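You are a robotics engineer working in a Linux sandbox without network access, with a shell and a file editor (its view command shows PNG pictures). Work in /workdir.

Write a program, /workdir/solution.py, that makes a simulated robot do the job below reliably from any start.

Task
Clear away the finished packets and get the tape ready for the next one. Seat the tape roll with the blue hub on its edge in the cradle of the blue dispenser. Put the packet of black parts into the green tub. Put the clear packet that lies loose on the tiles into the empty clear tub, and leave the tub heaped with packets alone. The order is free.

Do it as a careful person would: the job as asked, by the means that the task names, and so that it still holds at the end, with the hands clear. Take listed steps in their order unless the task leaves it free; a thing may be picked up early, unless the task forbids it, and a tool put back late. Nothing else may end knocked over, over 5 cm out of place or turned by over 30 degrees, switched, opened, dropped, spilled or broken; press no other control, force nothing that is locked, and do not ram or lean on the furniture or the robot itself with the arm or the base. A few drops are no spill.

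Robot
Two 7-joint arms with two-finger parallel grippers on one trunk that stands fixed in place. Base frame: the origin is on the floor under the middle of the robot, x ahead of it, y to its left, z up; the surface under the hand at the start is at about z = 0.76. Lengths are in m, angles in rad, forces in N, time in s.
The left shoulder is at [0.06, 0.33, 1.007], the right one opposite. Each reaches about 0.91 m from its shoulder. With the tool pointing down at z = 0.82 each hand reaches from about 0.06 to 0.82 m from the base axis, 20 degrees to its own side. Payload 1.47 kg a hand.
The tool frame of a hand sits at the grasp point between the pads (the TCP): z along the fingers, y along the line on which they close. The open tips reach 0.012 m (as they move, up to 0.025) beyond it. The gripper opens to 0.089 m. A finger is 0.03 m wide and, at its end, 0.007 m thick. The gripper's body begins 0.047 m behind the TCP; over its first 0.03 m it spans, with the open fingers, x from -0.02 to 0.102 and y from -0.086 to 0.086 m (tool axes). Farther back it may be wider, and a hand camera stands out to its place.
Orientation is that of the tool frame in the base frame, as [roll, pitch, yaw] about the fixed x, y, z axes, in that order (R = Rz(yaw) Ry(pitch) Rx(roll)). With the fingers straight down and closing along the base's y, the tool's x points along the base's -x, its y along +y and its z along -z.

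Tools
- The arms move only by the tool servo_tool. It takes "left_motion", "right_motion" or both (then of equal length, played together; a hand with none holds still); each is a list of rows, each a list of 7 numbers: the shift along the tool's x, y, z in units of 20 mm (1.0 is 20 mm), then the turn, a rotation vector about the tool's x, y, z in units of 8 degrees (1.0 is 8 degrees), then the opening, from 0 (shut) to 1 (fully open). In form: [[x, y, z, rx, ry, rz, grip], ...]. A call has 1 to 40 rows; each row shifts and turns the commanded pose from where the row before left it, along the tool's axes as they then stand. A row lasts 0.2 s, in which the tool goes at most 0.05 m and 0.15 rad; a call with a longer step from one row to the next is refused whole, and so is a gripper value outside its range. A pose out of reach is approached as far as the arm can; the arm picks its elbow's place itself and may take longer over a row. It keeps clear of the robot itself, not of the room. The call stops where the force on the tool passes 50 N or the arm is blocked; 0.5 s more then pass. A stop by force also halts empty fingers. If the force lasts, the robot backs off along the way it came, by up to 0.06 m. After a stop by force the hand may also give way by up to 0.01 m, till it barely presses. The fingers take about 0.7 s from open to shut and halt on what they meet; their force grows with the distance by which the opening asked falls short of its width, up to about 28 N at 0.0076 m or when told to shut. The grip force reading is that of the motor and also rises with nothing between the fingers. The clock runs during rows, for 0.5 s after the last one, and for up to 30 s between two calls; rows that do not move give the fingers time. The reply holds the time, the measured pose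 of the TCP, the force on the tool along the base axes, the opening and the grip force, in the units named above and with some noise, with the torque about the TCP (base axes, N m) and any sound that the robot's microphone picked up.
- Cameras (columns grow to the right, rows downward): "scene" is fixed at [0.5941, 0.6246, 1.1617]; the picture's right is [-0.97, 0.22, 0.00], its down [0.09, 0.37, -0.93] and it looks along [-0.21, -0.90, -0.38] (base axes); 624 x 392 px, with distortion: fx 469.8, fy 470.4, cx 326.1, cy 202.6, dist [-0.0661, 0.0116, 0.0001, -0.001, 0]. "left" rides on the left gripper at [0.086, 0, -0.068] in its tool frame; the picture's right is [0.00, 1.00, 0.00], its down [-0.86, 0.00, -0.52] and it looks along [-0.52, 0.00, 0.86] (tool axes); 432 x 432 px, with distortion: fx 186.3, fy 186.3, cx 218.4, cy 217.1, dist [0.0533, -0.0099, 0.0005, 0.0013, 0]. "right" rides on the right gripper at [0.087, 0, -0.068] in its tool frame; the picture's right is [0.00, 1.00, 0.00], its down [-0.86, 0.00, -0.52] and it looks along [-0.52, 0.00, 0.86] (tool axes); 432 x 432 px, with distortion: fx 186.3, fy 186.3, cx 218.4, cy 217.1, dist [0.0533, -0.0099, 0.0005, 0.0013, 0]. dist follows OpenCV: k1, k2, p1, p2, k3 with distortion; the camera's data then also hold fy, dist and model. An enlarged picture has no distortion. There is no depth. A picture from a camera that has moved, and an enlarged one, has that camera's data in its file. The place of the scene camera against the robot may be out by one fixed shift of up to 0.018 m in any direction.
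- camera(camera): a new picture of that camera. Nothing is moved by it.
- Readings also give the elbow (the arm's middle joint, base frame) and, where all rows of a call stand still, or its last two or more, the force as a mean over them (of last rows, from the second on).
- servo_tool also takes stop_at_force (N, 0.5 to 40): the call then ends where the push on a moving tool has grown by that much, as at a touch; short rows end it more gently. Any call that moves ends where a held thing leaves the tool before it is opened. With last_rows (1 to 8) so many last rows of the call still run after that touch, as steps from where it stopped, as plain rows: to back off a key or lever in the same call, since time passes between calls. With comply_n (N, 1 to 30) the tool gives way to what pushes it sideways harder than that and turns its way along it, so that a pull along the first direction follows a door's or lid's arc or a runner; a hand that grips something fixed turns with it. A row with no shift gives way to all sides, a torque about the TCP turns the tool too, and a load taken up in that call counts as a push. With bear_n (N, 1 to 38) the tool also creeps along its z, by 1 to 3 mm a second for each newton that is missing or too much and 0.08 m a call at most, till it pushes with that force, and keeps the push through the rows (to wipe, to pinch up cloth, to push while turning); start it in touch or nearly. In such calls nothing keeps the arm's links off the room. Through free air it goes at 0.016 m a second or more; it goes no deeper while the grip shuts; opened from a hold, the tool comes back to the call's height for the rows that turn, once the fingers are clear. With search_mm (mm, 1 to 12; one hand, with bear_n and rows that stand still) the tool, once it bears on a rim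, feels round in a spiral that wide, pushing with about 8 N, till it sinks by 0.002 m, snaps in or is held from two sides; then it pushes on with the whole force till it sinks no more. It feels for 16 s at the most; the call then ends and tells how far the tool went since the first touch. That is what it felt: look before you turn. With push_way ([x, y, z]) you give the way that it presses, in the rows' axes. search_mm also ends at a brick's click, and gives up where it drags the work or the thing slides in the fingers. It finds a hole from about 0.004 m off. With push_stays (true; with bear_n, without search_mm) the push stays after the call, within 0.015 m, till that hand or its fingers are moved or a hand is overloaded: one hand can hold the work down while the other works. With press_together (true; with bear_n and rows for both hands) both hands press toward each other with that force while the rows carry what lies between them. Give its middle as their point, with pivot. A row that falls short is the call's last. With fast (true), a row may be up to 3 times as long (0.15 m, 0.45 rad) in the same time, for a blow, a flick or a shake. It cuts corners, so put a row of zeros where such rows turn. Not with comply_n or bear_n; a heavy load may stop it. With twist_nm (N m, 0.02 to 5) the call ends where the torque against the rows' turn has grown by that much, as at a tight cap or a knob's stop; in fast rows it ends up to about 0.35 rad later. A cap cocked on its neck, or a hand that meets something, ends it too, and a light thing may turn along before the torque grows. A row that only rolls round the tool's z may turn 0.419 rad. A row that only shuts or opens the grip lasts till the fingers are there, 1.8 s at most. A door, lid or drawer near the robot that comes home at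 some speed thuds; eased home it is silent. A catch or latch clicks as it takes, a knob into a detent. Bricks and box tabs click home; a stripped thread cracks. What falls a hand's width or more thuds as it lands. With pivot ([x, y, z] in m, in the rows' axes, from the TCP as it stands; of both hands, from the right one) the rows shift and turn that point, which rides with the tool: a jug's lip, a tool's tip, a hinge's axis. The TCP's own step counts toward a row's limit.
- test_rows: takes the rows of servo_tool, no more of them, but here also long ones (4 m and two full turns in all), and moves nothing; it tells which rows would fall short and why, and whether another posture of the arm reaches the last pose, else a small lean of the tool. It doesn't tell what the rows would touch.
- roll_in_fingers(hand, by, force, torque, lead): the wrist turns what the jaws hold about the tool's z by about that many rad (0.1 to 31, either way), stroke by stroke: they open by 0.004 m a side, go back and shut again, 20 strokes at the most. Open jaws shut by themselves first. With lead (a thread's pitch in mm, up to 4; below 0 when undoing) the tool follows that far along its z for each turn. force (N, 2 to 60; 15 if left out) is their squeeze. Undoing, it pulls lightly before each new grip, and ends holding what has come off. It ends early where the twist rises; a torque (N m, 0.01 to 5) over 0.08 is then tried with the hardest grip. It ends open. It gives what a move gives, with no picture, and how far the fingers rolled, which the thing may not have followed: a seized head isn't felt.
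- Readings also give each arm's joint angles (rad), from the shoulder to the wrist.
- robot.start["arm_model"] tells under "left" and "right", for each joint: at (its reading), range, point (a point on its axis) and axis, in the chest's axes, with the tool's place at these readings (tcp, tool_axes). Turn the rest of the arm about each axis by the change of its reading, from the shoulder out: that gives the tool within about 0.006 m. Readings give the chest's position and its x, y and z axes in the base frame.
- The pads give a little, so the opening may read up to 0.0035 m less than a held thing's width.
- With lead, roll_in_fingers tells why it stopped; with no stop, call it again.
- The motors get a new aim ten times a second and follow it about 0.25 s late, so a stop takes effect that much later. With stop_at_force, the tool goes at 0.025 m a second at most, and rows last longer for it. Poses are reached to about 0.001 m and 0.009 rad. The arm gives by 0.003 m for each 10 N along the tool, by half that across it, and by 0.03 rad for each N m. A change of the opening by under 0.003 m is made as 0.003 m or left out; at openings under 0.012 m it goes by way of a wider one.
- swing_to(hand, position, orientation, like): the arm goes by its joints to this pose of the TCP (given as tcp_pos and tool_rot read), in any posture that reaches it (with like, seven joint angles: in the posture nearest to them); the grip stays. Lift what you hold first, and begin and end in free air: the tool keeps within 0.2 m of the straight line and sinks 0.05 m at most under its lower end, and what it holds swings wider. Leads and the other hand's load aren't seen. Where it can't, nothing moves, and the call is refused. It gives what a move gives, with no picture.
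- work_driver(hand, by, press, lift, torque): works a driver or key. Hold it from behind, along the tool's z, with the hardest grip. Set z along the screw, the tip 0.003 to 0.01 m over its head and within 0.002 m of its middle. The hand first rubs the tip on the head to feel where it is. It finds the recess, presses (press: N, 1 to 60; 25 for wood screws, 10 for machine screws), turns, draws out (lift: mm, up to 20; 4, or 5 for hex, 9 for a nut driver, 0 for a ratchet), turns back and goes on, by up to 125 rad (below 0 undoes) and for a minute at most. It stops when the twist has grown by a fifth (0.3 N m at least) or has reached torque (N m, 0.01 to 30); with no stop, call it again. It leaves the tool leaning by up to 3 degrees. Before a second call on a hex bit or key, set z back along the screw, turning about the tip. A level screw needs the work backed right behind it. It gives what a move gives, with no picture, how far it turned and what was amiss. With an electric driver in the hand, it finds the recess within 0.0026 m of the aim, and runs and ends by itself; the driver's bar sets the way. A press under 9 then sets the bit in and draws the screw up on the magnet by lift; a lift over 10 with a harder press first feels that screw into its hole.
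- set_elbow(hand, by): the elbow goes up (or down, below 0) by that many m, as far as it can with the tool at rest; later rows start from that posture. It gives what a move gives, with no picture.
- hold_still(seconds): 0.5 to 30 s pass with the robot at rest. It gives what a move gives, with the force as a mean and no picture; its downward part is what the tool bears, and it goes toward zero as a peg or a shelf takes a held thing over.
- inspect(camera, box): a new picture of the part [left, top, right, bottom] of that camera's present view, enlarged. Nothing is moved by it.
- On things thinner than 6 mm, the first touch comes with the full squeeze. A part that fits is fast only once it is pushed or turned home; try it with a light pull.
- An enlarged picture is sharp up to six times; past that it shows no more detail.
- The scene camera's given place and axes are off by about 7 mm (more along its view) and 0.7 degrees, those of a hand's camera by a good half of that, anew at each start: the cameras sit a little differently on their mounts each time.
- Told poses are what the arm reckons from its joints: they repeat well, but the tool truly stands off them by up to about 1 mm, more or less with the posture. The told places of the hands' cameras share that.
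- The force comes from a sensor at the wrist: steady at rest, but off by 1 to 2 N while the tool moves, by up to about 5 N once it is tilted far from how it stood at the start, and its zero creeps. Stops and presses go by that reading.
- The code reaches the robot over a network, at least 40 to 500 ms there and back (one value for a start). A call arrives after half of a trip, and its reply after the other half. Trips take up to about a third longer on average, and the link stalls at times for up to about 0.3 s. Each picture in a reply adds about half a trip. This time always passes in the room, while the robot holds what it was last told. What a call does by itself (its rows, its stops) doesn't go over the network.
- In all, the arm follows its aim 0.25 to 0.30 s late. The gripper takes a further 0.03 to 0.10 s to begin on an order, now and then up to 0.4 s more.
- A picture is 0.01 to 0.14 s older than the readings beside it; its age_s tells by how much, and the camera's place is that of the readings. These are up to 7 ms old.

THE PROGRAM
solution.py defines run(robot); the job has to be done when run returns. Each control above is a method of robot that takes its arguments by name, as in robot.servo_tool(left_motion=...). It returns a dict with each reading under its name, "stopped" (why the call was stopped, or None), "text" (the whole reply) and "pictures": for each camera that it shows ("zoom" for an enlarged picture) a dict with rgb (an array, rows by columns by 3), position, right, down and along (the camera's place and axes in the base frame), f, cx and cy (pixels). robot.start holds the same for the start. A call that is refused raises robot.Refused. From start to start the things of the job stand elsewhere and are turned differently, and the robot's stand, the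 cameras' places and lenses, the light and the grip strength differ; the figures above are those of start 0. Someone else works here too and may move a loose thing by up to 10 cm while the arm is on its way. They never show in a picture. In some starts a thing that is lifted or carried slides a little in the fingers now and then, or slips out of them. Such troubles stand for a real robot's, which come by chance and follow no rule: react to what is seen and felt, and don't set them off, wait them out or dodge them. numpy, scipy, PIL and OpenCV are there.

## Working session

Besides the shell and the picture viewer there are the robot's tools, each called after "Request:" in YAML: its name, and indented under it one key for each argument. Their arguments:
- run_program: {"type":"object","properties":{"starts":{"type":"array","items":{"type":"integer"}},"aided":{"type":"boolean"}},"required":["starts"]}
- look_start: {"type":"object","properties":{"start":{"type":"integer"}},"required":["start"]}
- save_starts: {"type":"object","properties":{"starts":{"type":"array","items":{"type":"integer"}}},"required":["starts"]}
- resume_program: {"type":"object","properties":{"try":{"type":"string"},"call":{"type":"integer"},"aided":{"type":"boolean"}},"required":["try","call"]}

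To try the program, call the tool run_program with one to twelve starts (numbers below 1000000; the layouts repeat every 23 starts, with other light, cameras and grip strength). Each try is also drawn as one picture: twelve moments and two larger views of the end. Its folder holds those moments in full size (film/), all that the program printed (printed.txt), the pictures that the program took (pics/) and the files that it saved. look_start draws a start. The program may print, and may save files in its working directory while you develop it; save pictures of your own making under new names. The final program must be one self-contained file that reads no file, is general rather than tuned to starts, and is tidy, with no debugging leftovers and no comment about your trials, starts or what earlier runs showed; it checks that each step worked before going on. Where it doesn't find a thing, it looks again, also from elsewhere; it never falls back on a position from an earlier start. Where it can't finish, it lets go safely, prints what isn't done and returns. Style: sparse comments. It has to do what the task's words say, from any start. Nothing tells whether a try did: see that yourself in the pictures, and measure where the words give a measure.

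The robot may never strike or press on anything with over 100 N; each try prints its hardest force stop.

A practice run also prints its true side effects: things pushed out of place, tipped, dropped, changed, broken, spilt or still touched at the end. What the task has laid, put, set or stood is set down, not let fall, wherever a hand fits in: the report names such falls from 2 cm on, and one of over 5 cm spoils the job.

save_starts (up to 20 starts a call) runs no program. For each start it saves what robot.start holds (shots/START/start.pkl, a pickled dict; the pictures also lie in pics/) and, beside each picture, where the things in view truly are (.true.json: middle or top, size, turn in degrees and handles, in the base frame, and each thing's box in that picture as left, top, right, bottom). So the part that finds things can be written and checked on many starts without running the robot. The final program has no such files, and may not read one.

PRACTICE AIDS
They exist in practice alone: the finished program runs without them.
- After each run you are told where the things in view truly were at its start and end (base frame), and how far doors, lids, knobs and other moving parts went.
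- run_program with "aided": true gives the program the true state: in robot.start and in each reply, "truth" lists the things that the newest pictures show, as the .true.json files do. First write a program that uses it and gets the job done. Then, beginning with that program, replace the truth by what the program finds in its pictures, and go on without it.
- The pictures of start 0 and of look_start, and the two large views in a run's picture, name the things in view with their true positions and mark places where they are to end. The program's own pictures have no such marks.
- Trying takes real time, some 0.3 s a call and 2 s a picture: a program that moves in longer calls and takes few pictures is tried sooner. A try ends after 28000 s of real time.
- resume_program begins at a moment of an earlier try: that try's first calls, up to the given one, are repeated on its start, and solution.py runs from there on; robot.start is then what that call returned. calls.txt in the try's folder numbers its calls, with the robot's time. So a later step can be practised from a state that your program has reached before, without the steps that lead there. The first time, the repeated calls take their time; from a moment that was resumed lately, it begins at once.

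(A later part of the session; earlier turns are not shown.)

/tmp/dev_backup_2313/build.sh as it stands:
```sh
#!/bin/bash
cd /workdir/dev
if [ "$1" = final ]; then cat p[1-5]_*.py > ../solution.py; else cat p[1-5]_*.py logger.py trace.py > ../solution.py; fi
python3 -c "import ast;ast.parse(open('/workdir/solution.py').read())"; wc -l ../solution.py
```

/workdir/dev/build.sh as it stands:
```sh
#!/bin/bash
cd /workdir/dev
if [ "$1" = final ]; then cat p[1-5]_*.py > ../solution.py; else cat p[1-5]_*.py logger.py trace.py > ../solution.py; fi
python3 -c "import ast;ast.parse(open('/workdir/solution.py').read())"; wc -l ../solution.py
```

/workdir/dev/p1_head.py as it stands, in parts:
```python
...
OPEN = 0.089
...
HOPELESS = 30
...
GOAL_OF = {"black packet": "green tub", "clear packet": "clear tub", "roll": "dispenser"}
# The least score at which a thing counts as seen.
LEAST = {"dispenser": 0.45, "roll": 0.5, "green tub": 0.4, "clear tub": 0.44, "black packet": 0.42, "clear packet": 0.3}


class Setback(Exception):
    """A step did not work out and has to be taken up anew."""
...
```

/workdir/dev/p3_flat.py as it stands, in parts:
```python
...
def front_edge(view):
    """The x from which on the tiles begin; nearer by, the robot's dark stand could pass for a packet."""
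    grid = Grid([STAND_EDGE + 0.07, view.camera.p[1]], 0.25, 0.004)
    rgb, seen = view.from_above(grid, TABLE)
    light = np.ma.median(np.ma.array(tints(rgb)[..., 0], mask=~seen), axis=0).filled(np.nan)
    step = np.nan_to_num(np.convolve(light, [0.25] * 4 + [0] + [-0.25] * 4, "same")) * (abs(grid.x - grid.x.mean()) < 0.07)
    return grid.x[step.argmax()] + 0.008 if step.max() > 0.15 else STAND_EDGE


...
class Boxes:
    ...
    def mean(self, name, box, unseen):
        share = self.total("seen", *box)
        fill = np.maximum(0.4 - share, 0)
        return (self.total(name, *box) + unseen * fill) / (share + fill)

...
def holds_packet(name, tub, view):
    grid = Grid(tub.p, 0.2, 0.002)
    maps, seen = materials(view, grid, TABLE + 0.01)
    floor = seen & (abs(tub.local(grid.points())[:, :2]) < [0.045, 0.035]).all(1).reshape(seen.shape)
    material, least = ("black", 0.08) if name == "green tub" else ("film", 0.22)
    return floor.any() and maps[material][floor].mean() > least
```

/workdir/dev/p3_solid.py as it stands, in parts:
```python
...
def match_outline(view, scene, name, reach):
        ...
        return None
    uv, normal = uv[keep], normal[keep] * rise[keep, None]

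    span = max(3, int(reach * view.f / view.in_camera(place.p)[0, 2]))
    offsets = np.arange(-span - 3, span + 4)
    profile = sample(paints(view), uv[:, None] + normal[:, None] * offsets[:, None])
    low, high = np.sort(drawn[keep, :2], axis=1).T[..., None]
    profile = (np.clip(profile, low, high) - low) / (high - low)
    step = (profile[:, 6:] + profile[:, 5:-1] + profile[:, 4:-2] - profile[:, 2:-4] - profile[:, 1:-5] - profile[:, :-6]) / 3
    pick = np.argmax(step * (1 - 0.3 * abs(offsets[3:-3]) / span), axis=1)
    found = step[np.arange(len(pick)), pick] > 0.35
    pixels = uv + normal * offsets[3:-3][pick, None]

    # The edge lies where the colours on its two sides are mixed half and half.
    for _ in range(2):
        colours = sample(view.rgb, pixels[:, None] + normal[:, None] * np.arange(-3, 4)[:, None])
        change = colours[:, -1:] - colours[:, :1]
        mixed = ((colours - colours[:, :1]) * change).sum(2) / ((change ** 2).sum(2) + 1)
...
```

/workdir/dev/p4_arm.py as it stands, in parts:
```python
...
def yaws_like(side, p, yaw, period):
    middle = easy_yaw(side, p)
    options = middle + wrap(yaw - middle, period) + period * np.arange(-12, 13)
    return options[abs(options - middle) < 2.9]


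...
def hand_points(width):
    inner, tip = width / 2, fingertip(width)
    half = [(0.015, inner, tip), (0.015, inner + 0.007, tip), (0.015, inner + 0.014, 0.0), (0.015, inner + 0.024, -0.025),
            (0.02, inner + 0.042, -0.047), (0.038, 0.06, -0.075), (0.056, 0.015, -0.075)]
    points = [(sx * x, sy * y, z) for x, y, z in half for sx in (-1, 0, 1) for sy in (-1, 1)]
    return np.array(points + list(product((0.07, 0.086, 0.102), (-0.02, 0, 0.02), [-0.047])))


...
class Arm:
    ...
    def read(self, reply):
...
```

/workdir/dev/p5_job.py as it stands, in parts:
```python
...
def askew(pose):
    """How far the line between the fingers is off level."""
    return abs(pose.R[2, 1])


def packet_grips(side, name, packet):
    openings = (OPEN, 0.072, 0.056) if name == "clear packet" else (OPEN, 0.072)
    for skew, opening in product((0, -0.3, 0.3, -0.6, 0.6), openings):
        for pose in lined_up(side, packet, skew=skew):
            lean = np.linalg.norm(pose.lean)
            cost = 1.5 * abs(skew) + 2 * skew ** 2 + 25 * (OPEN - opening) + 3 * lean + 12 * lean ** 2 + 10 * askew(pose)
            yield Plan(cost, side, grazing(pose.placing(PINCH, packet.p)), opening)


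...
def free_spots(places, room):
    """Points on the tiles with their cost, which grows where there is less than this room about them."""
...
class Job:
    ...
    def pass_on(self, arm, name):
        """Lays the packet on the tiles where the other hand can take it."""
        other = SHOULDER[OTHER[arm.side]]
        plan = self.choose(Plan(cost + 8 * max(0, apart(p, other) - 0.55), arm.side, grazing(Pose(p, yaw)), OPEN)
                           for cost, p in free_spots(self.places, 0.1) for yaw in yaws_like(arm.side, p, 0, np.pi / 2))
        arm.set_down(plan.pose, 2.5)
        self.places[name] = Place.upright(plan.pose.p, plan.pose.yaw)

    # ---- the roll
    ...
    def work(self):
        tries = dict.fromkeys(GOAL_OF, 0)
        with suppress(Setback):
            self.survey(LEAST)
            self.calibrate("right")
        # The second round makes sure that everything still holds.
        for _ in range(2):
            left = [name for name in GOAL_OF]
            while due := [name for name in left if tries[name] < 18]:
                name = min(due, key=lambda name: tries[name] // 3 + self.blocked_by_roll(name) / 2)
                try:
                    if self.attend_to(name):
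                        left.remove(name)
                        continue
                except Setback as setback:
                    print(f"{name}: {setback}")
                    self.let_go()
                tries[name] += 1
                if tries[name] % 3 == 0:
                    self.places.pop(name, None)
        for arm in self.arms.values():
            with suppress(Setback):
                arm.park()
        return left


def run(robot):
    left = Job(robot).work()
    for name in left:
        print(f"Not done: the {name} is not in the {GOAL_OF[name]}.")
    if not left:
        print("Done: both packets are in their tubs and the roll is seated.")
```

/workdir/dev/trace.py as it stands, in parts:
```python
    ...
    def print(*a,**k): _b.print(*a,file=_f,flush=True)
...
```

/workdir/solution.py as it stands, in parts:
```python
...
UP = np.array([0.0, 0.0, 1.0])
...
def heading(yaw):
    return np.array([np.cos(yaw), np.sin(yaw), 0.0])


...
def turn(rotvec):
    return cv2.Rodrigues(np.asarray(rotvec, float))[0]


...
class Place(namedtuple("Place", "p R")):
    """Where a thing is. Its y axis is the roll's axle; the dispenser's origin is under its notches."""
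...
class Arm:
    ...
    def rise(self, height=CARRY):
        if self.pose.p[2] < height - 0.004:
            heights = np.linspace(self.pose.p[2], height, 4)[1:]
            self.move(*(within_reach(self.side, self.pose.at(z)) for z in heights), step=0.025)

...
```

```bash
cd /workdir/dev && python3 - <<'EOF'
import re
def sub(path, old, new):
    s = open(path).read()
    assert s.count(old) == 1, (path, old, s.count(old))
    open(path, "w").write(s.replace(old, new))

sub("p1_head.py", '''LEAST = {"dispenser": 0.45, "roll": 0.5, "green tub": 0.4, "clear tub": 0.44, "black packet": 0.42, "clear packet": 0.3}''',
'''LEAST = {"dispenser": 0.45, "roll": 0.5, "green tub": 0.4, "clear tub": 0.44,
         "black packet": 0.42, "clear packet": 0.3}''')
sub("p3_flat.py", '''    step = np.nan_to_num(np.convolve(light, [0.25] * 4 + [0] + [-0.25] * 4, "same")) * (abs(grid.x - grid.x.mean()) < 0.07)
''', '''    step = np.nan_to_num(np.convolve(light, [0.25] * 4 + [0] + [-0.25] * 4, "same"))
    step *= abs(grid.x - grid.x.mean()) < 0.07
''')
sub("p3_flat.py", "return floor.any() and maps[material][floor].mean() > least", "return maps is not None and floor.any() and maps[material][floor].mean() > least")
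sub("p3_solid.py", '''    step = (profile[:, 6:] + profile[:, 5:-1] + profile[:, 4:-2] - profile[:, 2:-4] - profile[:, 1:-5] - profile[:, :-6]) / 3
''', '''    level = (profile[:, :-2] + profile[:, 1:-1] + profile[:, 2:]) / 3
    step = level[:, 4:] - level[:, :-4]
''')
sub("p4_arm.py", '''    half = [(0.015, inner, tip), (0.015, inner + 0.007, tip), (0.015, inner + 0.014, 0.0), (0.015, inner + 0.024, -0.025),
            (0.02, inner + 0.042, -0.047), (0.038, 0.06, -0.075), (0.056, 0.015, -0.075)]''',
'''    half = [(0.015, inner, tip), (0.015, inner + 0.007, tip), (0.015, inner + 0.014, 0.0),
            (0.015, inner + 0.024, -0.025), (0.02, inner + 0.042, -0.047), (0.038, 0.06, -0.075),
            (0.056, 0.015, -0.075)]''')
sub("p5_job.py", '''            cost = 1.5 * abs(skew) + 2 * skew ** 2 + 25 * (OPEN - opening) + 3 * lean + 12 * lean ** 2 + 10 * askew(pose)
''', '''            cost = 1.5 * abs(skew) + 2 * skew ** 2 + 25 * (OPEN - opening)
            cost += 3 * lean + 12 * lean ** 2 + 10 * askew(pose)
''')
sub("p5_job.py", '''                           for cost, p in free_spots(self.places, 0.1) for yaw in yaws_like(arm.side, p, 0, np.pi / 2))
        arm.set_down''', '''                           for cost, p in free_spots(self.places, 0.1) for yaw in yaws_like(arm.side, p, 0, np.pi / 2))
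        if plan.cost >= HOPELESS:
            raise Setback(f"there is no room to hand the {name} over")
        arm.set_down''')
sub("p5_job.py", '''            left = [name for name in GOAL_OF]
            while due := [name for name in left if tries[name] < 18]:''', '''            undone = list(GOAL_OF)
            while due := [name for name in undone if tries[name] < 18]:''')
sub("p5_job.py", "left.remove(name)", "undone.remove(name)")
sub("p5_job.py", '''        return left


def run(robot):
    left = Job(robot).work()
    for name in left:
        print(f"Not done: the {name} is not in the {GOAL_OF[name]}.")
    if not left:''', '''        return undone


def run(robot):
    undone = Job(robot).work()
    for name in undone:
        print(f"Not done: the {name} is not in the {GOAL_OF[name]}.")
    if not undone:''')
EOF
./build.sh final; awk 'length>120{print FILENAME": "FNR": "length}' ../solution.py; python3 -m pyflakes ../solution.py 2>&1 | head; python3 - <<'EOF'
import re
s=open('/workdir/solution.py').read()
names=set(re.findall(r'^\s*def (\w+)',s,re.M))|set(re.findall(r'\b[A-Z][A-Z_]{2,}\b',s))
for n in sorted(names):
    if len(re.findall(r'\b'+n+r'\b',s))<2: print('unused',n)
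EOF
cat trace.py logger.py; tail -30 ../runs/020_start30/solution.py
```

```text
1253 ../solution.py
python3.13: No module named pyflakes
unused BORDER_REPLICATE
unused INTER_LINEAR
unused TCP

np.set_printoptions(precision=3,suppress=True,linewidth=200)
import time as _time, traceback as _tb
_plain_run=run
def run(robot):
    R=Logger(robot); T=R.T
    import builtins as _b
    _f=open('trace.txt','w')
    def print(*a,**k): _b.print(*a,file=_f,flush=True)
    def both(*a,**k): print(now(),'PRINT',*a); _b.print(now(),*a)
    globals()['print']=both
    def now(): return '%5.1f'%R.last['time_s']
    def err(n,p):
        if n not in T or p is None: return ''
        per=2*np.pi if n=='dispenser' else np.pi/2 if n=='green tub' else np.pi
        return 'err %s %.0f'%((T[n].local(p.p)*1000).round(1),np.degrees(wrap(p.yaw-T[n].yaw,per)))
    g=globals(); f0=g['find']
    def find_(n,v,places,near,rad):
        s,p=f0(n,v,places,near,rad); print(now(),'  find',n,v.arm.side[0],'z%.2f'%v.tool.p[2],'#%d'%(len(R.log)-1),'%.2f'%s,p.p if p else None,'%.0f'%np.degrees(p.yaw) if p else '',err(n,p)); return s,p
    g['find']=find_
    def hook(cls,name,before=None,after=None):
        f=getattr(cls,name)
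        def w(self,*a,**k):
            if before: before(self,*a,**k)
            r=f(self,*a,**k)
            if after: after(self,r,*a,**k)
            return r
        setattr(cls,name,w)
    def tag(t): R.tag=t
    f1=g['front_edge']
    def edge_(v):
        x=f1(v); print(now(),' EDGE',v.arm.side,'%.3f'%x,'disp-.45: %.3f'%(T['dispenser'].p[0]-.45 if 'dispenser' in T else 0)); return x
    g['front_edge']=edge_
    hook(Job,'attend_to',lambda s,n:(print(now(),'ATTEND',n),tag(n)),lambda s,r,n:print(now(),'->',n,r))
    hook(Job,'survey',lambda s,w:tag('survey'))
    hook(Job,'observe',lambda s,a,n,*x,**k:tag(('held ' if a.holding else 'see ')+n))
    hook(Job,'calibrate',None,lambda s,r,sd:print(now(),'CAL',sd,(s.arms[sd].mount*1000).round(1),err('dispenser',s.places.get('dispenser')),err('roll',s.places.get('roll')),'white %.2f'%s.arms[sd].white))
    hook(Job,'close_in',None,lambda s,r,n,*a,**k:print(now(),' PLAN',n,r.side,'c%.1f'%r.cost,r.pose.p,'yaw %.2f'%r.pose.yaw,'lean',r.pose.lean,'op',r.opening))
    hook(Job,'measure_held',lambda s,a,h:tag('held roll'),lambda s,r,a,h:print(now(),' HELD',(r.p*1000).round(1),r.R[:,1],err('roll',a.tool.absolute(r))))
    hook(Job,'stand_up',lambda s,*a:print(now(),'STANDUP'))
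    hook(Job,'pass_on',lambda s,*a:print(now(),'PASSON'))
    hook(Arm,'jaws',None,lambda s,r,o:print(now(),' JAWS %.3f w %.4f'%(o,s.width)))
    hook(Arm,'feel',None,lambda s,r,goal,*a,**k:print(now(),' FEEL short by %.1f'%((s.pose.p[2]-goal.p[2])*1000),'z %.4f'%s.pose.p[2],R.last[s.side+'_contact_force']))
    hook(Arm,'swing',None,lambda s,r,goal:print(now(),' SWING',s.side,s.pose.p,'yaw %.2f'%s.pose.yaw,R.last[s.side+'_joint angles']))
    def moved(s,r,*w,**k):
        j=R.last[s.side+'_joint angles']; print(now(),'    joints',s.side[0],np.array(j).round(2),'dev %.2f'%(s.pose.yaw-easy_yaw(s.side,s.pose.p)-SIGN[s.side]*j[6]))
        e=np.linalg.norm(s.pose.p-w[-1].p); a=abs(s.pose.R-w[-1].R).max()
        if e>0.003 or a>0.03: print(now(),' SHORT',s.side,w[-1].p,'yaw %.2f'%w[-1].yaw,w[-1].lean,'e %.3f a %.2f'%(e,a),R.last[s.side+'_joint angles'])
    hook(Arm,'move',None,moved)
    def sent(s,r,*a,**k):
        for l in R.last['text'].split('\n'):
            if 'sound' in l or 'heard' in l: print(now(),' SOUND',l)
    hook(Arm,'send',None,sent)
    try: _plain_run(R)
    except Exception: both(_tb.format_exc())
    finally: both('END cpu %.0f'%_time.process_time()); pickle.dump(R.log,open('log.pkl','wb'))


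import pickle
NAMES={'sleeve packet':('black packet',np.pi/2),'clear tab packet':('clear packet',0),'green tub':('green tub',0),'clear five-packet tub':('clear tub',np.pi/2)}
def true_places(truth):
    out={}
    for t in truth:
        if t['name'] in NAMES:
            n,off=NAMES[t['name']]
            if 'yaw' in t: yaw=np.radians(t['yaw'])+off
            else:
                c=np.array([v for k,v in t.items() if 'corner' in k][0])[:,:2]; c=c-c.mean(0); yaw=bearing(np.linalg.svd(c)[2][0])
            out[n]=Place.upright(t['centre'],yaw)
        elif t['name']=='tape dispenser cradle':
            yaw=np.radians(t['yaw'])+np.pi; out['dispenser']=Place.upright(np.array(t['top']),yaw)
        elif t['name']=='tape roll':
            out['roll']=Place.upright(t['centre'],np.radians(t['yaw']),t['centre'][2])
    return out
class Logger:
    def __init__(s,robot): s.r=robot; s.start=robot.start; s.Refused=robot.Refused; s.log=[]; s.tag=''; s.last=robot.start; s.T=true_places(robot.start.get('truth',[]))
    def __getattr__(s,name):
        def call(**kw):
            rep=getattr(s.r,name)(**kw)
            if 'time_s' in rep: s.last=rep
            if rep.get('truth'):
                new=true_places(rep['truth'])
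                for n in new:
                    if n in s.T and apart(new[n].p,s.T[n].p)>0.012 and not (s.last['left_width']<0.03 or s.last['right_width']<0.03): print('MOVED',n,s.T[n].p,new[n].p,'at',s.tag)
                s.T.update(new)
            if name in('camera','inspect'):
                side=kw['camera']; pic=list(rep['pictures'].values())[0]
                s.log.append(dict(tag=s.tag,side=side,pic=pic,tcp=s.last[side+'_tcp_pos'],rot=s.last[side+'_tool_rot'],width=s.last[side+'_width'],truth=rep.get('truth'),t=s.last['time_s']))
            return rep
        return call
    hook(Arm,'swing',None,lambda s,r,goal:print(now(),' SWING',s.side,s.pose.p,'yaw %.2f'%s.pose.yaw,R.last[s.side+'_joint angles']))
    def moved(s,r,*w,**k):
        j=R.last[s.side+'_joint angles']; print(now(),'    joints',s.side[0],np.array(j).round(2),'dev %.2f'%(s.pose.yaw-easy_yaw(s.side,s.pose.p)-SIGN[s.side]*j[6]))
        e=np.linalg.norm(s.pose.p-w[-1].p); a=abs(s.pose.R-w[-1].R).max()
        if e>0.003 or a>0.03: print(now(),' SHORT',s.side,w[-1].p,'yaw %.2f'%w[-1].yaw,w[-1].lean,'e %.3f a %.2f'%(e,a),R.last[s.side+'_joint angles'])
    hook(Arm,'move',None,moved)
    def sent(s,r,*a,**k):
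        for l in R.last['text'].split('\n'):
            if 'sound' in l or 'heard' in l: print(now(),' SOUND',l)
    hook(Arm,'send',None,sent)
    try: _plain_run(R)
    except Exception: both(_tb.format_exc())
    finally: both('END cpu %.0f'%_time.process_time()); pickle.dump(R.log,open('log.pkl','wb'))

# dev test: lay the roll on the left side (flat on odd tests), then go on as usual
_sr=Job.seat_roll; _done=[]
def _forced(self):
    if _done: return _sr(self)
    _done.append(1)
    arm,held=self.pick("roll", self.plan_roll, (0.125, 0.06), 2); arm.rise(0.95)
    best=min(((c+3*abs(apart(p,SHOULDER['left'])-0.55),tuple(p)) for c,p in free_spots(self.places,0.13)))
    p=np.array(best[1]); flat=self.places['green tub'].p[1]>0.09
    pose=Pose(p,-3.0,np.array([0,-0.5]) if flat else np.zeros(2)).placing(held.p,p+0.047*UP)
    arm.set_down(pose,1.5)
    globals()['roll_grips']=lambda side,roll,f=roll_grips:(pl._replace(cost=pl.cost+(8 if side=='right' and apart(roll.p,p)<0.09 and not self.arms['left'].mount.any() or side=='right' and len(_done)<2 else 0)) for pl in f(side,roll))
    su=Job.stand_up
    def su2(s,a,h): su(s,a,h); _done.append(1)
    Job.stand_up=su2
Job.seat_roll=_forced
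GOAL_OF={k:GOAL_OF[k] for k in GOAL_OF}
```

```bash
cd /workdir/dev && ./build.sh && cat >> ../solution.py <<'EOF'

# dev test: stale places (as after a move) and a put-back
_pick=Job.pick; _n={}
_rng=np.random.default_rng(int(1e4*np.random.rand()))
def _off(place):
    a=_rng.uniform(0,6.28)
    return Place(place.p+0.095*heading(a), turn(_rng.uniform(-.5,.5)*UP)@place.R)
def _forced(self,name,planner,heights,force):
    k=_n[name]=_n.get(name,0)+1
    if name=="roll" and k==1: self.places[name]=_off(self.places[name])
    r=_pick(self,name,planner,heights,force)
    if k==1:
        r[0].rise()
        raise Setback("forced put-back")
    if k==2: self.places[GOAL_OF[name]]=_off(self.places[GOAL_OF[name]])
    return r
Job.pick=_forced
EOF
```

```text
1343 ../solution.py
```

Request:
run_program:
  starts: [201,205,209,213]
  aided: true

```text
start 201: the program ran to its end; ended at 326 s after 190 calls; force stops 0; side effects: none; picture: runs/021_start201/film.png
truly, at the start (base frame, m): tape roll middle [0.664, -0.062, 0.806], turned -12.0 degrees; tape dispenser cradle top [0.73, -0.17, 0.772], turned -90.0 degrees; sleeve packet middle [0.526, -0.349, 0.774], turned -179.0 degrees; green tub middle [0.366, 0.142, 0.787], turned 99.0 degrees; clear tab packet middle [0.548, -0.038, 0.769], turned -106.0 degrees; clear five-packet tub middle [0.579, 0.178, 0.775], turned 100.0 degrees
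truly, at the end (base frame, m): tape roll middle [0.732, -0.169, 0.818], turned -90.0 degrees; tape dispenser cradle top [0.73, -0.17, 0.772], turned -90.0 degrees; sleeve packet middle [0.368, 0.141, 0.78]; green tub middle [0.366, 0.142, 0.787], turned 99.0 degrees; clear tab packet middle [0.58, 0.181, 0.772]; clear five-packet tub middle [0.581, 0.178, 0.775], turned 101.0 degrees
truly, parts that move: carton flap turns from 0 (shut) to 80 (open) degrees: -0.1 at the start, -0.1 to -0.1 on the way, -0.1 at the end; top left drawer slides from 0 (shut) to 380 (open) mm: 0 at the start, 0 to 0 on the way, 0 at the end
 52.8 black packet: forced put-back
147.2 roll: forced put-back
174.8 MOVED clear packet [ 0.548 -0.038  0.76 ] [ 0.503 -0.009  0.76 ] at see clear packet
176.8 MOVED clear packet [ 0.503 -0.009  0.76 ] [0.475 0.01  0.76 ] at see clear packet
176.8 clear packet: the clear packet has moved
325.9 Done: both packets are in their tubs and the roll is seated.
325.9 END cpu 19

start 205: the program ran to its end; ended at 608 s after 346 calls; force stops 0; side effects: none; picture: runs/021_start205/film.png
truly, at the start (base frame, m): tape roll middle [0.607, -0.31, 0.806], turned -171.0 degrees; tape dispenser cradle top [0.73, -0.17, 0.772], turned -90.0 degrees; sleeve packet middle [0.436, -0.224, 0.774], turned -3.0 degrees; green tub middle [0.354, 0.144, 0.787], turned 112.0 degrees; clear tab packet middle [0.618, -0.108, 0.769], turned 104.0 degrees; clear five-packet tub middle [0.528, 0.128, 0.775], turned 4.0 degrees; tape strip middle [0.73, -0.252, 0.836], turned -90.0 degrees; blue tape dispenser middle [0.73, -0.202, 0.798], turned -90.0 degrees; brown tab packet middle [0.787, 0.165, 0.795], turned -83.0 degrees
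truly, at the end (base frame, m): tape roll middle [0.732, -0.171, 0.817], turned 90.0 degrees; tape dispenser cradle top [0.73, -0.17, 0.772], turned -90.0 degrees; sleeve packet middle [0.358, 0.146, 0.779]; green tub middle [0.354, 0.144, 0.787], turned 112.0 degrees; clear tab packet middle [0.528, 0.128, 0.773]; clear five-packet tub middle [0.531, 0.127, 0.775], turned 4.0 degrees
truly, parts that move: carton flap turns from 0 (shut) to 80 (open) degrees: -0.1 at the start, -0.1 to -0.1 on the way, -0.1 at the end
 53.0 black packet: forced put-back
184.0 clear packet: stopped in row 6 (left hand): the held thing left the tool; the commanded pose is now the measured one
264.6 roll: forced put-back
306.3 roll: stopped in row 5 (right hand): the held thing left the tool; the commanded pose is now the measured one
339.6 roll: the fingers missed the roll
381.4 roll: stopped in row 12 (right hand): the held thing left the tool; the commanded pose is now the measured one
438.1 roll: stopped in row 12 (right hand): the held thing left the tool; the commanded pose is now the measured one
482.8 roll: stopped in row 6 (right hand): the held thing left the tool; the commanded pose is now the measured one
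608.2 Done: both packets are in their tubs and the roll is seated.
608.2 END cpu 33

start 209: the program ran to its end; ended at 394 s after 233 calls; force stops 0; side effects: none; picture: runs/021_start209/film.png
truly, at the start (base frame, m): tape roll middle [0.509, -0.278, 0.806], turned -109.0 degrees; tape dispenser cradle top [0.68, -0.17, 0.772], turned -90.0 degrees; sleeve packet middle [0.317, -0.351, 0.774], turned 50.0 degrees; green tub middle [0.326, 0.14, 0.787], turned -154.0 degrees; clear tab packet middle [0.497, -0.035, 0.769], turned -62.0 degrees; clear five-packet tub middle [0.581, 0.129, 0.775], turned 102.0 degrees; tape strip middle [0.68, -0.252, 0.836], turned -90.0 degrees; blue tape dispenser middle [0.68, -0.202, 0.798], turned -90.0 degrees; brown tab packet middle [0.737, 0.165, 0.795], turned -83.0 degrees; brown tab packet middle [0.745, 0.173, 0.77], turned 91.0 degrees; brown tab packet middle [0.756, 0.172, 0.782], turned -87.0 degrees
truly, at the end (base frame, m): tape roll middle [0.68, -0.169, 0.818], turned -90.0 degrees; tape dispenser cradle top [0.68, -0.17, 0.772], turned -90.0 degrees; sleeve packet middle [0.333, 0.142, 0.78]; green tub middle [0.326, 0.14, 0.787], turned -154.0 degrees; clear tab packet middle [0.579, 0.124, 0.774]; clear five-packet tub middle [0.581, 0.129, 0.775], turned 102.0 degrees
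truly, parts that move: carton flap turns from 0 (shut) to 80 (open) degrees: -0.1 at the start, -0.1 to -0.1 on the way, -0.1 at the end
 54.7 black packet: forced put-back
153.8 clear packet: forced put-back
249.0 roll: forced put-back
256.3 MOVED roll [ 0.51  -0.279  0.807] [ 0.507 -0.291  0.806] at see roll
289.9 roll: the dispenser is not where it was
393.5 Done: both packets are in their tubs and the roll is seated.
393.5 END cpu 22

start 213: the program ran to its end; ended at 368 s after 224 calls; force stops 0; side effects: none; picture: runs/021_start213/film.png
truly, at the start (base frame, m): tape roll middle [0.654, -0.184, 0.806], turned 86.0 degrees; tape dispenser cradle top [0.73, -0.22, 0.772], turned -90.0 degrees; sleeve packet middle [0.39, -0.255, 0.774], turned 68.0 degrees; green tub middle [0.43, 0.05, 0.787], turned 107.0 degrees; clear tab packet middle [0.614, -0.055, 0.769], turned -110.0 degrees; clear five-packet tub middle [0.64, 0.127, 0.775], turned 123.0 degrees
truly, at the end (base frame, m): tape roll middle [0.729, -0.22, 0.818], turned 90.0 degrees; tape dispenser cradle top [0.73, -0.22, 0.772], turned -90.0 degrees; sleeve packet middle [0.441, 0.05, 0.779]; green tub middle [0.43, 0.048, 0.787], turned 107.0 degrees; clear tab packet middle [0.638, 0.119, 0.774]; clear five-packet tub middle [0.64, 0.127, 0.775], turned 123.0 degrees
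 46.4 black packet: forced put-back
129.9 clear packet: forced put-back
220.7 roll: forced put-back
269.6 roll: the dispenser is not where it was
368.3 Done: both packets are in their tubs and the roll is seated.
368.3 END cpu 21
```

```bash
cd /workdir/dev && ./build.sh final && grep -v joints ../runs/021_start205/trace.txt | sed -n '45,260p' | cut -c1-190
```

```text
1253 ../solution.py
 89.2   find black packet r z0.95 #17 0.83 [ 0.444 -0.226  0.76 ] 82 err [-0.6  1.1  0. ] 1
 91.0   find black packet r z0.85 #18 0.83 [ 0.444 -0.226  0.76 ] 82 err [-0.6  1.1  0. ] 1
 91.0  PLAN black packet right c0.1 [ 0.444 -0.226  0.786] yaw -1.71 lean [0. 0.] op 0.089
 94.8  FEEL short by -0.2 z 0.7863 [-0.1, 0.3, 0.3]
 94.8   find black packet r z0.79 #19 0.81 [ 0.444 -0.226  0.76 ] 82 err [-0.6  1.1  0. ] 1
101.3  JAWS 0.000 w 0.0068
104.0 PASSON
112.5  FEEL short by 15.6 z 0.7871 [0.4, 0.5, 1.1]
114.9  JAWS 0.029 w 0.0289
122.6  SWING right [ 0.3  -0.58  1.08] yaw -1.57 [-0.604, -0.456, -0.155, 2.147, -0.07, 1.44, -2.307]
125.5   find green tub l z0.96 #20 0.72 [0.352 0.143 0.76 ] 22 err [-0.3  2.   0. ] 0
128.0   find green tub l z0.96 #21 0.69 [0.349 0.142 0.76 ] 22 err [-0.3  6.   0. ] 0
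128.0 -> black packet False
128.0 ATTEND black packet
129.8   find green tub l z0.96 #22 0.69 [0.349 0.142 0.76 ] 22 err [-0.3  6.   0. ] 0
133.1   find black packet l z0.95 #23 0.61 [ 0.386 -0.108  0.76 ] 85 err [-4.3 -2.4  0. ] 2
135.0   find black packet l z0.85 #24 0.63 [ 0.386 -0.108  0.76 ] 85 err [-4.3 -2.4  0. ] 2
135.0  PLAN black packet left c0.0 [ 0.386 -0.108  0.786] yaw 1.49 lean [0. 0.] op 0.089
138.6  FEEL short by -0.6 z 0.7859 [0.2, 0.3, 0.0]
138.6   find black packet l z0.79 #25 0.61 [ 0.386 -0.11   0.76 ] 88 err [-2.3 -2.2  0. ] 4
141.1  JAWS 0.000 w 0.0044
148.3   find green tub l z0.92 #26 0.61 [0.35  0.142 0.76 ] 25 err [-0.2  4.   0. ] 3
150.5   find green tub l z0.86 #27 0.51 [0.35  0.149 0.76 ] 22 err [5.8 2.  0. ] 0
150.5  PLAN green tub left c0.0 [0.35  0.149 0.786] yaw 1.96 lean [0. 0.] op 0.03
155.6  FEEL short by 21.1 z 0.7926 [-0.2, 0.5, 0.2]
158.1  JAWS 0.026 w 0.0260
163.2   find green tub l z0.96 #28 0.67 [0.349 0.144 0.76 ] 20 err [1.9 4.1 0. ] -2
163.2 -> black packet True
163.2 ATTEND clear packet
165.7   find clear tub l z0.96 #29 0.74 [0.524 0.128 0.76 ] -265 err [-0.1  3.8  0. ] 1
169.2   find clear packet l z0.95 #30 0.56 [ 0.614 -0.104  0.76 ] -255 err [5.1 3.1 0. ] 1
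171.8   find clear packet l z0.85 #31 0.69 [ 0.617 -0.109  0.76 ] -255 err [-0.9  1.   0. ] 1
171.8  PLAN clear packet left c0.2 [ 0.617 -0.108  0.787] yaw 1.83 lean [ 0.01  -0.039] op 0.089
175.5  FEEL short by 1.1 z 0.7882 [-0.4, 0.5, 0.0]
175.5   find clear packet l z0.79 #32 0.77 [ 0.618 -0.111  0.76 ] -255 err [-2.9  1.   0. ] 1
181.9  JAWS 0.000 w 0.0047
184.0 PRINT clear packet: stopped in row 6 (left hand): the held thing left the tool; the commanded pose is now the measured one
185.7  JAWS 0.030 w 0.0299
187.0 ATTEND clear packet
190.7   find clear tub l z0.96 #33 0.73 [0.524 0.128 0.76 ] -265 err [-0.1  3.8  0. ] 1
194.8  SWING left [ 0.42 -0.    1.08] yaw 1.40 [0.653, 0.033, 0.093, 1.677, -0.007, 1.429, -0.993]
198.2  SWING left [0.301 0.58  1.08 ] yaw 1.55 [-0.613, -0.456, -0.148, 2.15, -0.065, 1.44, -2.334]
199.7  SWING right [ 0.451 -0.378  1.079] yaw -1.40 [-0.117, -0.284, 0.0, 2.012, -0.009, 1.417, -1.857]
199.7   find clear packet l z1.08 #35 0.47 [ 0.604 -0.067  0.76 ] -258 err [-6.3 -3.9  0. ] -2
199.7   find clear packet r z1.08 #35 0.01 [ 0.603 -0.327  0.76 ] 0 err [246.2 -68.7   0. ] 76
204.1  SHORT right [ 0.604 -0.067  0.946] yaw -1.36 [0. 0.] e 0.005 a 0.01 [0.232, 0.476, 0.278, 1.466, -0.126, 1.21, -1.26]
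204.1   find clear packet r z0.95 #36 0.57 [ 0.611 -0.072  0.76 ] -260 err [0.1 1.6 0. ] -4
206.8   find clear packet r z0.85 #37 0.59 [ 0.613 -0.071  0.76 ] -260 err [0.2 3.6 0. ] -4
206.8  PLAN clear packet right c0.0 [ 0.613 -0.071  0.786] yaw -1.40 lean [0. 0.] op 0.089
210.4  FEEL short by 0.2 z 0.7867 [-0.1, 0.3, 0.2]
210.4   find clear packet r z0.79 #38 0.63 [ 0.613 -0.071  0.76 ] -260 err [0.2 3.6 0. ] -4
212.7  JAWS 0.000 w 0.0039
220.7   find clear tub r z0.92 #39 0.48 [0.523 0.128 0.76 ] -265 err [0.2 4.6 0. ] 1
223.6   find clear tub r z0.92 #40 0.75 [0.529 0.128 0.76 ] -265 err [ 0.3 -1.4  0. ] 1
225.8   find clear tub r z0.86 #41 0.63 [0.528 0.126 0.76 ] -265 err [-1.7  0.6  0. ] 1
225.8  PLAN clear tub right c0.0 [0.528 0.126 0.786] yaw -1.49 lean [0. 0.] op 0.03
230.7  FEEL short by 28.0 z 0.7995 [-0.4, 0.1, 1.6]
233.3  JAWS 0.024 w 0.0239
241.7  SWING right [ 0.3  -0.58  1.08] yaw -1.54 [-0.607, -0.456, -0.152, 2.149, -0.068, 1.44, -2.332]
245.2   find clear tub l z0.96 #42 0.75 [0.527 0.128 0.76 ] -265 err [1.5 3.6 0. ] 1
245.2 -> clear packet True
245.2 ATTEND roll
245.2 CAL right [-0.6  0.   4.3 -4.9 -0.4 -3.1] err [-0.  -0.5  0. ] -0 err [ 2.3 -1.6  1.5] -1 white 0.09
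245.2 CAL right [-0.6  0.   4.3 -4.9 -0.4 -3.1] err [-0.  -0.5  0. ] -0 err [ 2.3 -1.6  1.5] -1 white 0.09
249.1  SWING left [0.3  0.58 1.08] yaw 1.55 [-0.609, -0.452, -0.152, 2.143, -0.065, 1.447, -2.335]
253.0   find roll r z0.98 #43 0.79 [ 0.608 -0.311  0.805] 8 err [-0.6  1.  -0.9] -1
254.8   find roll r z0.98 #44 0.94 [ 0.607 -0.311  0.805] 8 err [ 0.   0.7 -1.2] -1
257.4   find roll r z0.91 #45 0.96 [ 0.607 -0.311  0.806] 8 err [-0.1  0.6 -0.4] -1
257.4  PLAN roll right c0.0 [ 0.599 -0.312  0.851] yaw -2.99 lean [0. 0.] op 0.066
260.9  FEEL short by -0.6 z 0.8500 [-0.2, 0.2, -0.2]
260.9   find roll r z0.85 #46 0.97 [ 0.607 -0.31   0.806] 8 err [0.1 0.4 0.3] -1
263.3  JAWS 0.000 w 0.0252
264.6 PRINT roll: forced put-back
269.6  FEEL short by 14.8 z 0.8499 [0.2, 0.2, 0.0]
272.3  JAWS 0.047 w 0.0468
276.2 ATTEND roll
279.6  SWING right [ 0.299 -0.58   1.08 ] yaw -3.00 [-0.665, -0.45, -0.11, 2.147, -0.047, 1.442, -0.899]
282.4  SWING left [0.62  0.182 1.02 ] yaw 0.00 [-0.234, 0.426, 0.646, 1.414, -0.255, 1.388, -2.724]
285.3  SWING left [0.301 0.579 1.08 ] yaw 1.54 [-0.623, -0.454, -0.14, 2.147, -0.063, 1.442, -2.337]
288.9  SWING right [ 0.64  -0.201  1.021] yaw -0.30 [-0.047, 0.442, 0.361, 1.33, -0.152, 1.398, -2.534]
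288.9   find roll l z1.02 #48 0.47 [ 0.683 -0.062  0.87 ] 66 err [-111.7 -234.5   63.7] 58
288.9   find roll r z1.02 #48 0.62 [ 0.604 -0.315  0.799] 8 err [ 1.3  5.4 -7.1] 0
292.0   find roll r z0.96 #49 0.91 [ 0.605 -0.311  0.804] 8 err [ 0.   0.7 -1.8] -0
292.0 CAL right [-0.6  0.   4.3 -4.9 -0.4 -3.1] err [-0.  -0.5  0. ] -0 err [ 0.   0.7 -1.8] -0 white 0.10
292.0 CAL right [-0.6  0.   4.3 -4.9 -0.4 -3.1] err [-0.  -0.5  0. ] -0 err [ 0.   0.7 -1.8] -0 white 0.10
297.2   find roll r z0.97 #50 0.93 [ 0.605 -0.311  0.805] 8 err [ 0.4  0.7 -1.4] -0
298.9   find roll r z0.91 #51 0.95 [ 0.605 -0.311  0.805] 8 err [ 0.3  0.7 -0.5] -0
298.9  PLAN roll right c0.0 [ 0.597 -0.312  0.85 ] yaw -3.01 lean [0. 0.] op 0.066
302.5  FEEL short by -0.5 z 0.8500 [-0.2, 0.1, 0.5]
302.5   find roll r z0.85 #52 0.96 [ 0.604 -0.311  0.806] 8 err [1.  0.4 0.2] -0
304.7  JAWS 0.000 w 0.0247
306.3 PRINT roll: stopped in row 5 (right hand): the held thing left the tool; the commanded pose is now the measured one
308.1  JAWS 0.030 w 0.0299
309.4 ATTEND roll
312.6  SWING right [ 0.3   -0.58   1.081] yaw -3.01 [-0.651, -0.452, -0.12, 2.147, -0.052, 1.443, -0.887]
315.6  SWING left [0.45  0.121 1.11 ] yaw 0.10 [0.454, -0.11, 0.035, 1.751, 0.003, 1.503, -2.55]
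318.8  SWING left [0.301 0.58  1.081] yaw 1.55 [-0.614, -0.45, -0.145, 2.142, -0.066, 1.445, -2.33]
321.9  SWING right [ 0.45 -0.25  1.11] yaw -0.10 [0.201, -0.258, 0.003, 1.901, -0.002, 1.503, -2.838]
321.9   find roll l z1.11 #54 0.93 [ 0.61  -0.245  0.757] -160 err [-10.4   7.4 -23.6] 9
321.9   find roll r z1.11 #54 0.60 [ 0.603 -0.242  0.772] -158 err [-4.2  3.3 -8.6] 11
325.2   find roll r z0.96 #55 0.86 [ 0.598 -0.24   0.782] -163 err [-0.1  0.4  0.9] 6
326.6   find roll r z0.96 #56 0.90 [ 0.598 -0.24   0.782] -163 err [0.2 0.1 1. ] 6
326.6 CAL right [-0.6  0.   4.3 -4.9 -0.4 -3.1] err [41.9 84.7  0. ] 26 err [0.2 0.1 1. ] 6 white 0.10
326.6 CAL right [-0.6  0.   4.3 -4.9 -0.4 -3.1] err [41.9 84.7  0. ] 26 err [0.2 0.1 1. ] 6 white 0.10
329.5   find roll r z0.95 #57 0.95 [ 0.598 -0.24   0.781] -162 err [ 0.1 -0.5  0.2] 7
331.3   find roll r z0.88 #58 0.96 [ 0.598 -0.24   0.781] -163 err [-0.2  0.1  0.4] 6
331.3  PLAN roll right c0.0 [ 0.597 -0.239  0.822] yaw -0.79 lean [ 0.37 -0.37] op 0.036
336.9  FEEL short by 10.5 z 0.8241 [0.0, 0.4, 0.7]
339.6  JAWS 0.000 w 0.0000
339.6 PRINT roll: the fingers missed the roll
341.3  JAWS 0.030 w 0.0299
343.2 ATTEND roll
346.8  SWING right [ 0.3  -0.58  1.08] yaw -1.55 [-0.609, -0.45, -0.154, 2.143, -0.066, 1.447, -2.33]
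351.4  SWING left [0.58  0.08  1.059] yaw 3.00 [0.428, 0.361, 0.03, 1.306, -0.014, 1.475, 0.318]
353.9  SWING left [0.299 0.581 1.079] yaw 3.01 [-0.658, -0.449, -0.12, 2.145, -0.047, 1.443, -0.897]
357.6  SWING right [ 0.601 -0.25   1.06 ] yaw -3.00 [0.124, 0.241, 0.03, 1.473, -0.012, 1.429, 0.014]
357.6   find roll l z1.06 #60 0.73 [ 0.602 -0.243  0.766] -144 err [  3.5   2.3 -14.8] 28
357.6   find roll r z1.06 #60 0.58 [ 0.606 -0.24   0.776] -100 err [-1.3 -0.3 -5.3] 72
360.1   find roll r z0.96 #61 0.94 [ 0.606 -0.24   0.782] -134 err [-1.  -0.3  0.9] 38
360.1 CAL right [-0.6  0.   4.3 -4.9 -0.4 -3.1] err [41.9 84.7  0. ] 26 err [-1.  -0.3  0.9] 38 white 0.10
360.1 CAL right [-0.6  0.   4.3 -4.9 -0.4 -3.1] err [41.9 84.7  0. ] 26 err [-1.  -0.3  0.9] 38 white 0.10
364.3   find roll r z0.95 #62 0.94 [ 0.605 -0.241  0.781] -138 err [0.  0.9 0.2] 34
366.2   find roll r z0.88 #63 0.84 [ 0.605 -0.241  0.782] -137 err [-0.1  0.7  0.6] 35
366.2  PLAN roll right c0.0 [ 0.606 -0.243  0.822] yaw -4.45 lean [-0.136  0.506] op 0.036
372.3  FEEL short by 7.9 z 0.8218 [0.1, 0.5, 1.1]
374.9  JAWS 0.000 w 0.0073
377.1 STANDUP
381.4  SOUND heard: thud
381.4 PRINT roll: stopped in row 12 (right hand): the held thing left the tool; the commanded pose is now the measured one
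383.1  JAWS 0.030 w 0.0299
383.1 ATTEND roll
387.0  SWING right [ 0.3  -0.58  1.08] yaw -4.39 [-0.963, -0.452, 0.124, 2.147, 0.051, 1.442, 0.394]
389.7  SWING left [ 0.42  -0.     1.079] yaw 1.40 [0.562, 0.035, 0.185, 1.677, -0.007, 1.431, -0.99]
392.3  SWING left [0.299 0.58  1.08 ] yaw 1.54 [-0.618, -0.452, -0.147, 2.145, -0.066, 1.445, -2.337]
395.8  SWING right [ 0.45 -0.38  1.08] yaw -1.40 [-0.124, -0.288, -0.002, 2.012, -0.002, 1.417, -1.866]
395.8   find roll l z1.08 #65 0.51 [ 0.719 -0.148  0.785] 84 err [-197.3 -151.3    4.2] 69
395.8   find roll r z1.08 #65 0.50 [ 0.568 -0.346  0.774] -58 err [ 0.4  0.5 -6.9] -73
400.2   find roll r z0.96 #66 0.08 [ 0.732 -0.158  0.769] -65 err [-206.8 -137.7  -11.9] -80
400.2   find roll r z0.96 #67 0.20 [ 0.736 -0.159  0.743] 70 err [-210.6 -136.   -37.5] 55
406.1  SWING right [ 0.3  -0.58  1.08] yaw -1.55 [-0.609, -0.454, -0.154, 2.147, -0.066, 1.442, -2.33]
408.1  SWING left [0.62  0.18  1.019] yaw -0.00 [-0.103, 0.393, 0.471, 1.421, -0.182, 1.37, -2.77]
411.1  SWING left [0.301 0.58  1.08 ] yaw 1.55 [-0.609, -0.452, -0.15, 2.145, -0.065, 1.445, -2.332]
413.8  SWING right [ 0.64  -0.201  1.021] yaw -0.30 [-0.023, 0.436, 0.326, 1.332, -0.136, 1.395, -2.539]
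413.8   find roll l z1.02 #69 0.25 [ 0.711 -0.114  0.81 ] 26 err [-197.6 -186.5   28.9] 11
413.8   find roll r z1.02 #69 0.71 [ 0.566 -0.346  0.777] -39 err [ 2.6  0.6 -4.1] -54
417.4   find roll r z0.96 #70 0.87 [ 0.568 -0.345  0.782] -35 err [ 0.3 -0.2  0.8] -50
417.4 CAL right [-0.6  0.   4.3 -4.9 -0.4 -3.1] err [41.9 84.7  0. ] 26 err [ 0.3 -0.2  0.8] -50 white 0.10
417.4 CAL right [-0.6  0.   4.3 -4.9 -0.4 -3.1] err [41.9 84.7  0. ] 26 err [ 0.3 -0.2  0.8] -50 white 0.10
420.8   find roll r z0.95 #71 0.88 [ 0.568 -0.344  0.781] -35 err [-0.  -0.9  0.2] -50
423.3   find roll r z0.88 #72 0.92 [ 0.568 -0.344  0.781] -36 err [-0.1 -0.5  0.4] -51
423.3  PLAN roll right c0.0 [ 0.566 -0.343  0.822] yaw -0.79 lean [ 0.37 -0.37] op 0.036
429.2  FEEL short by 8.6 z 0.8223 [0.1, 0.2, 0.7]
431.9  JAWS 0.000 w 0.0073
433.8 STANDUP
438.1  SOUND heard: thud
438.1 PRINT roll: stopped in row 12 (right hand): the held thing left the tool; the commanded pose is now the measured one
439.8  JAWS 0.030 w 0.0299
439.8 ATTEND roll
443.7  SWING right [ 0.299 -0.58   1.08 ] yaw -1.54 [-0.607, -0.459, -0.159, 2.15, -0.065, 1.44, -2.339]
446.6  SWING left [0.45  0.121 1.11 ] yaw 0.10 [0.468, -0.11, 0.021, 1.752, 0.003, 1.503, -2.55]
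449.0  SWING left [0.299 0.581 1.08 ] yaw 1.55 [-0.611, -0.45, -0.155, 2.145, -0.066, 1.445, -2.334]
451.7  SWING right [ 0.45  -0.251  1.11 ] yaw -0.10 [0.204, -0.264, -0.005, 1.904, 0.002, 1.501, -2.843]
451.7   find roll l z1.11 #74 0.69 [ 0.562 -0.282  0.748] 57 err [-13.1  13.8 -33.2] 60
451.7   find roll r z1.11 #74 0.59 [ 0.552 -0.27   0.777] 72 err [-2.3  1.7 -4.1] 75
455.5   find roll r z0.96 #75 1.00 [ 0.549 -0.268  0.782] 77 err [ 0.6 -0.4  1. ] 80
457.9   find roll r z0.96 #76 1.00 [ 0.549 -0.268  0.781] 78 err [ 0.6 -0.3  0.5] 81
457.9 CAL right [-0.6  0.   4.3 -4.9 -0.4 -3.1] err [41.9 84.7  0. ] 26 err [ 0.6 -0.3  0.5] 81 white 0.10
457.9 CAL right [-0.6  0.   4.3 -4.9 -0.4 -3.1] err [41.9 84.7  0. ] 26 err [ 0.6 -0.3  0.5] 81 white 0.10
460.9   find roll r z0.95 #77 0.93 [ 0.549 -0.267  0.781] 79 err [ 0.7 -1.2  0.3] 82
462.6   find roll r z0.88 #78 0.82 [ 0.549 -0.267  0.782] 80 err [ 0.6 -1.3  0.6] 83
462.6  PLAN roll right c0.0 [ 0.548 -0.265  0.822] yaw -0.79 lean [ 0.37 -0.37] op 0.036
468.5  FEEL short by 8.2 z 0.8221 [-0.1, -0.2, 0.4]
471.3  JAWS 0.000 w 0.0073
473.2 STANDUP
480.3  HELD [18.1 -0.1 37.3] [-0.217 -0.007 -0.976] err [-0.4  0.4  0.6] 18
482.8 PRINT roll: stopped in row 6 (right hand): the held thing left the tool; the commanded pose is now the measured one
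484.5  JAWS 0.030 w 0.0299
486.6 ATTEND roll
490.4  SWING right [ 0.3   -0.58   1.081] yaw -2.00 [-0.586, -0.459, -0.171, 2.147, -0.073, 1.442, -1.874]
494.3  SWING left [0.58  0.081 1.06 ] yaw 2.99 [0.407, 0.358, 0.056, 1.312, -0.023, 1.47, 0.314]
496.8  SWING left [0.299 0.582 1.08 ] yaw 3.00 [-0.656, -0.45, -0.119, 2.147, -0.054, 1.442, -0.902]
500.0  SWING right [ 0.6  -0.25  1.06] yaw -3.00 [0.133, 0.241, 0.016, 1.473, -0.003, 1.431, 0.005]
500.0   find roll l z1.06 #81 0.83 [ 0.554 -0.204  0.767] -67 err [ -3.3   6.4 -14.3] -2
500.0   find roll r z1.06 #81 0.64 [ 0.557 -0.195  0.774] -119 err [ 2.6 -0.4 -6.6] -54
502.7   find roll r z0.96 #82 1.00 [ 0.558 -0.199  0.782] -73 err [-0.7 -0.2  0.8] -8
502.7 CAL right [-0.6  0.   4.3 -4.9 -0.4 -3.1] err [41.9 84.7  0. ] 26 err [-0.7 -0.2  0.8] -8 white 0.10
502.7 CAL right [-0.6  0.   4.3 -4.9 -0.4 -3.1] err [41.9 84.7  0. ] 26 err [-0.7 -0.2  0.8] -8 white 0.10
506.1   find roll r z0.95 #83 0.97 [ 0.558 -0.2    0.781] -76 err [-1.7  0.5  0.3] -11
507.9   find roll r z0.88 #84 0.92 [ 0.558 -0.199  0.781] -74 err [-1.4  0.3  0.2] -9
507.9  PLAN roll right c0.0 [ 0.56  -0.201  0.821] yaw -3.93 lean [-0.37  0.37] op 0.036
513.7  FEEL short by 8.9 z 0.8224 [-0.2, -0.1, 1.0]
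516.3  JAWS 0.000 w 0.0068
518.2 STANDUP
525.3  HELD [21.2  0.8 36.5] [-0.304 -0.033 -0.952] err [-0.1  0.8  0.5] -28
530.9  FEEL short by 15.3 z 0.7974 [0.0, 0.1, 0.3]
533.5  JAWS 0.029 w 0.0289
536.7 -> roll False
536.7 ATTEND roll
536.7 CAL right [-0.6  0.   4.3 -4.9 -0.4 -3.1] err [41.9 84.7  0. ] 26 err [ 1.4 -0.1  0. ] -2 white 0.10
536.7 CAL right [-0.6  0.   4.3 -4.9 -0.4 -3.1] err [41.9 84.7  0. ] 26 err [ 1.4 -0.1  0. ] -2 white 0.10
543.0   find roll r z0.98 #86 0.90 [ 0.529 -0.441  0.805] 48 err [-0.3  0.2 -1.3] -0
544.8   find roll r z0.91 #87 0.91 [ 0.529 -0.441  0.806] 48 err [-0.4  0.1 -0.4] -0
544.8  PLAN roll right c0.0 [ 0.523 -0.447  0.851] yaw -2.31 lean [0. 0.] op 0.066
548.2  FEEL short by -0.5 z 0.8501 [-0.3, -0.2, 0.1]
548.2   find roll r z0.85 #88 0.91 [ 0.529 -0.441  0.806] 48 err [-0.5  0.   0.3] -0
550.4  JAWS 0.000 w 0.0247
559.4   find dispenser r z0.94 #89 0.74 [ 0.732 -0.171  0.76 ] 90 err [-1.3 -1.7 -0. ] -0
563.4   find dispenser r z0.94 #90 0.80 [ 0.73  -0.171  0.76 ] 90 err [-0.8 -0.4 -0. ] -0
563.4  HELD [ 8.1  0.2 44.2] [-0.004  1.     0.001] err [-0.3 -0.5 -0.1] 1
568.5  FEEL short by -0.9 z 0.8863 [-0.3, -0.4, -0.5]
573.3  FEEL short by 7.6 z 0.8618 [-0.5, -0.4, 0.7]
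574.8  JAWS 0.045 w 0.0447
580.0   find dispenser r z0.96 #92 0.97 [ 0.731 -0.17   0.76 ] 90 err [-0.  -0.8 -0. ] -0
580.0   find roll r z0.96 #93 0.93 [ 0.732 -0.171  0.818] 89 err [-0.1 -0.3  0.7] -1
580.0 -> roll True
580.0 ATTEND black packet
```

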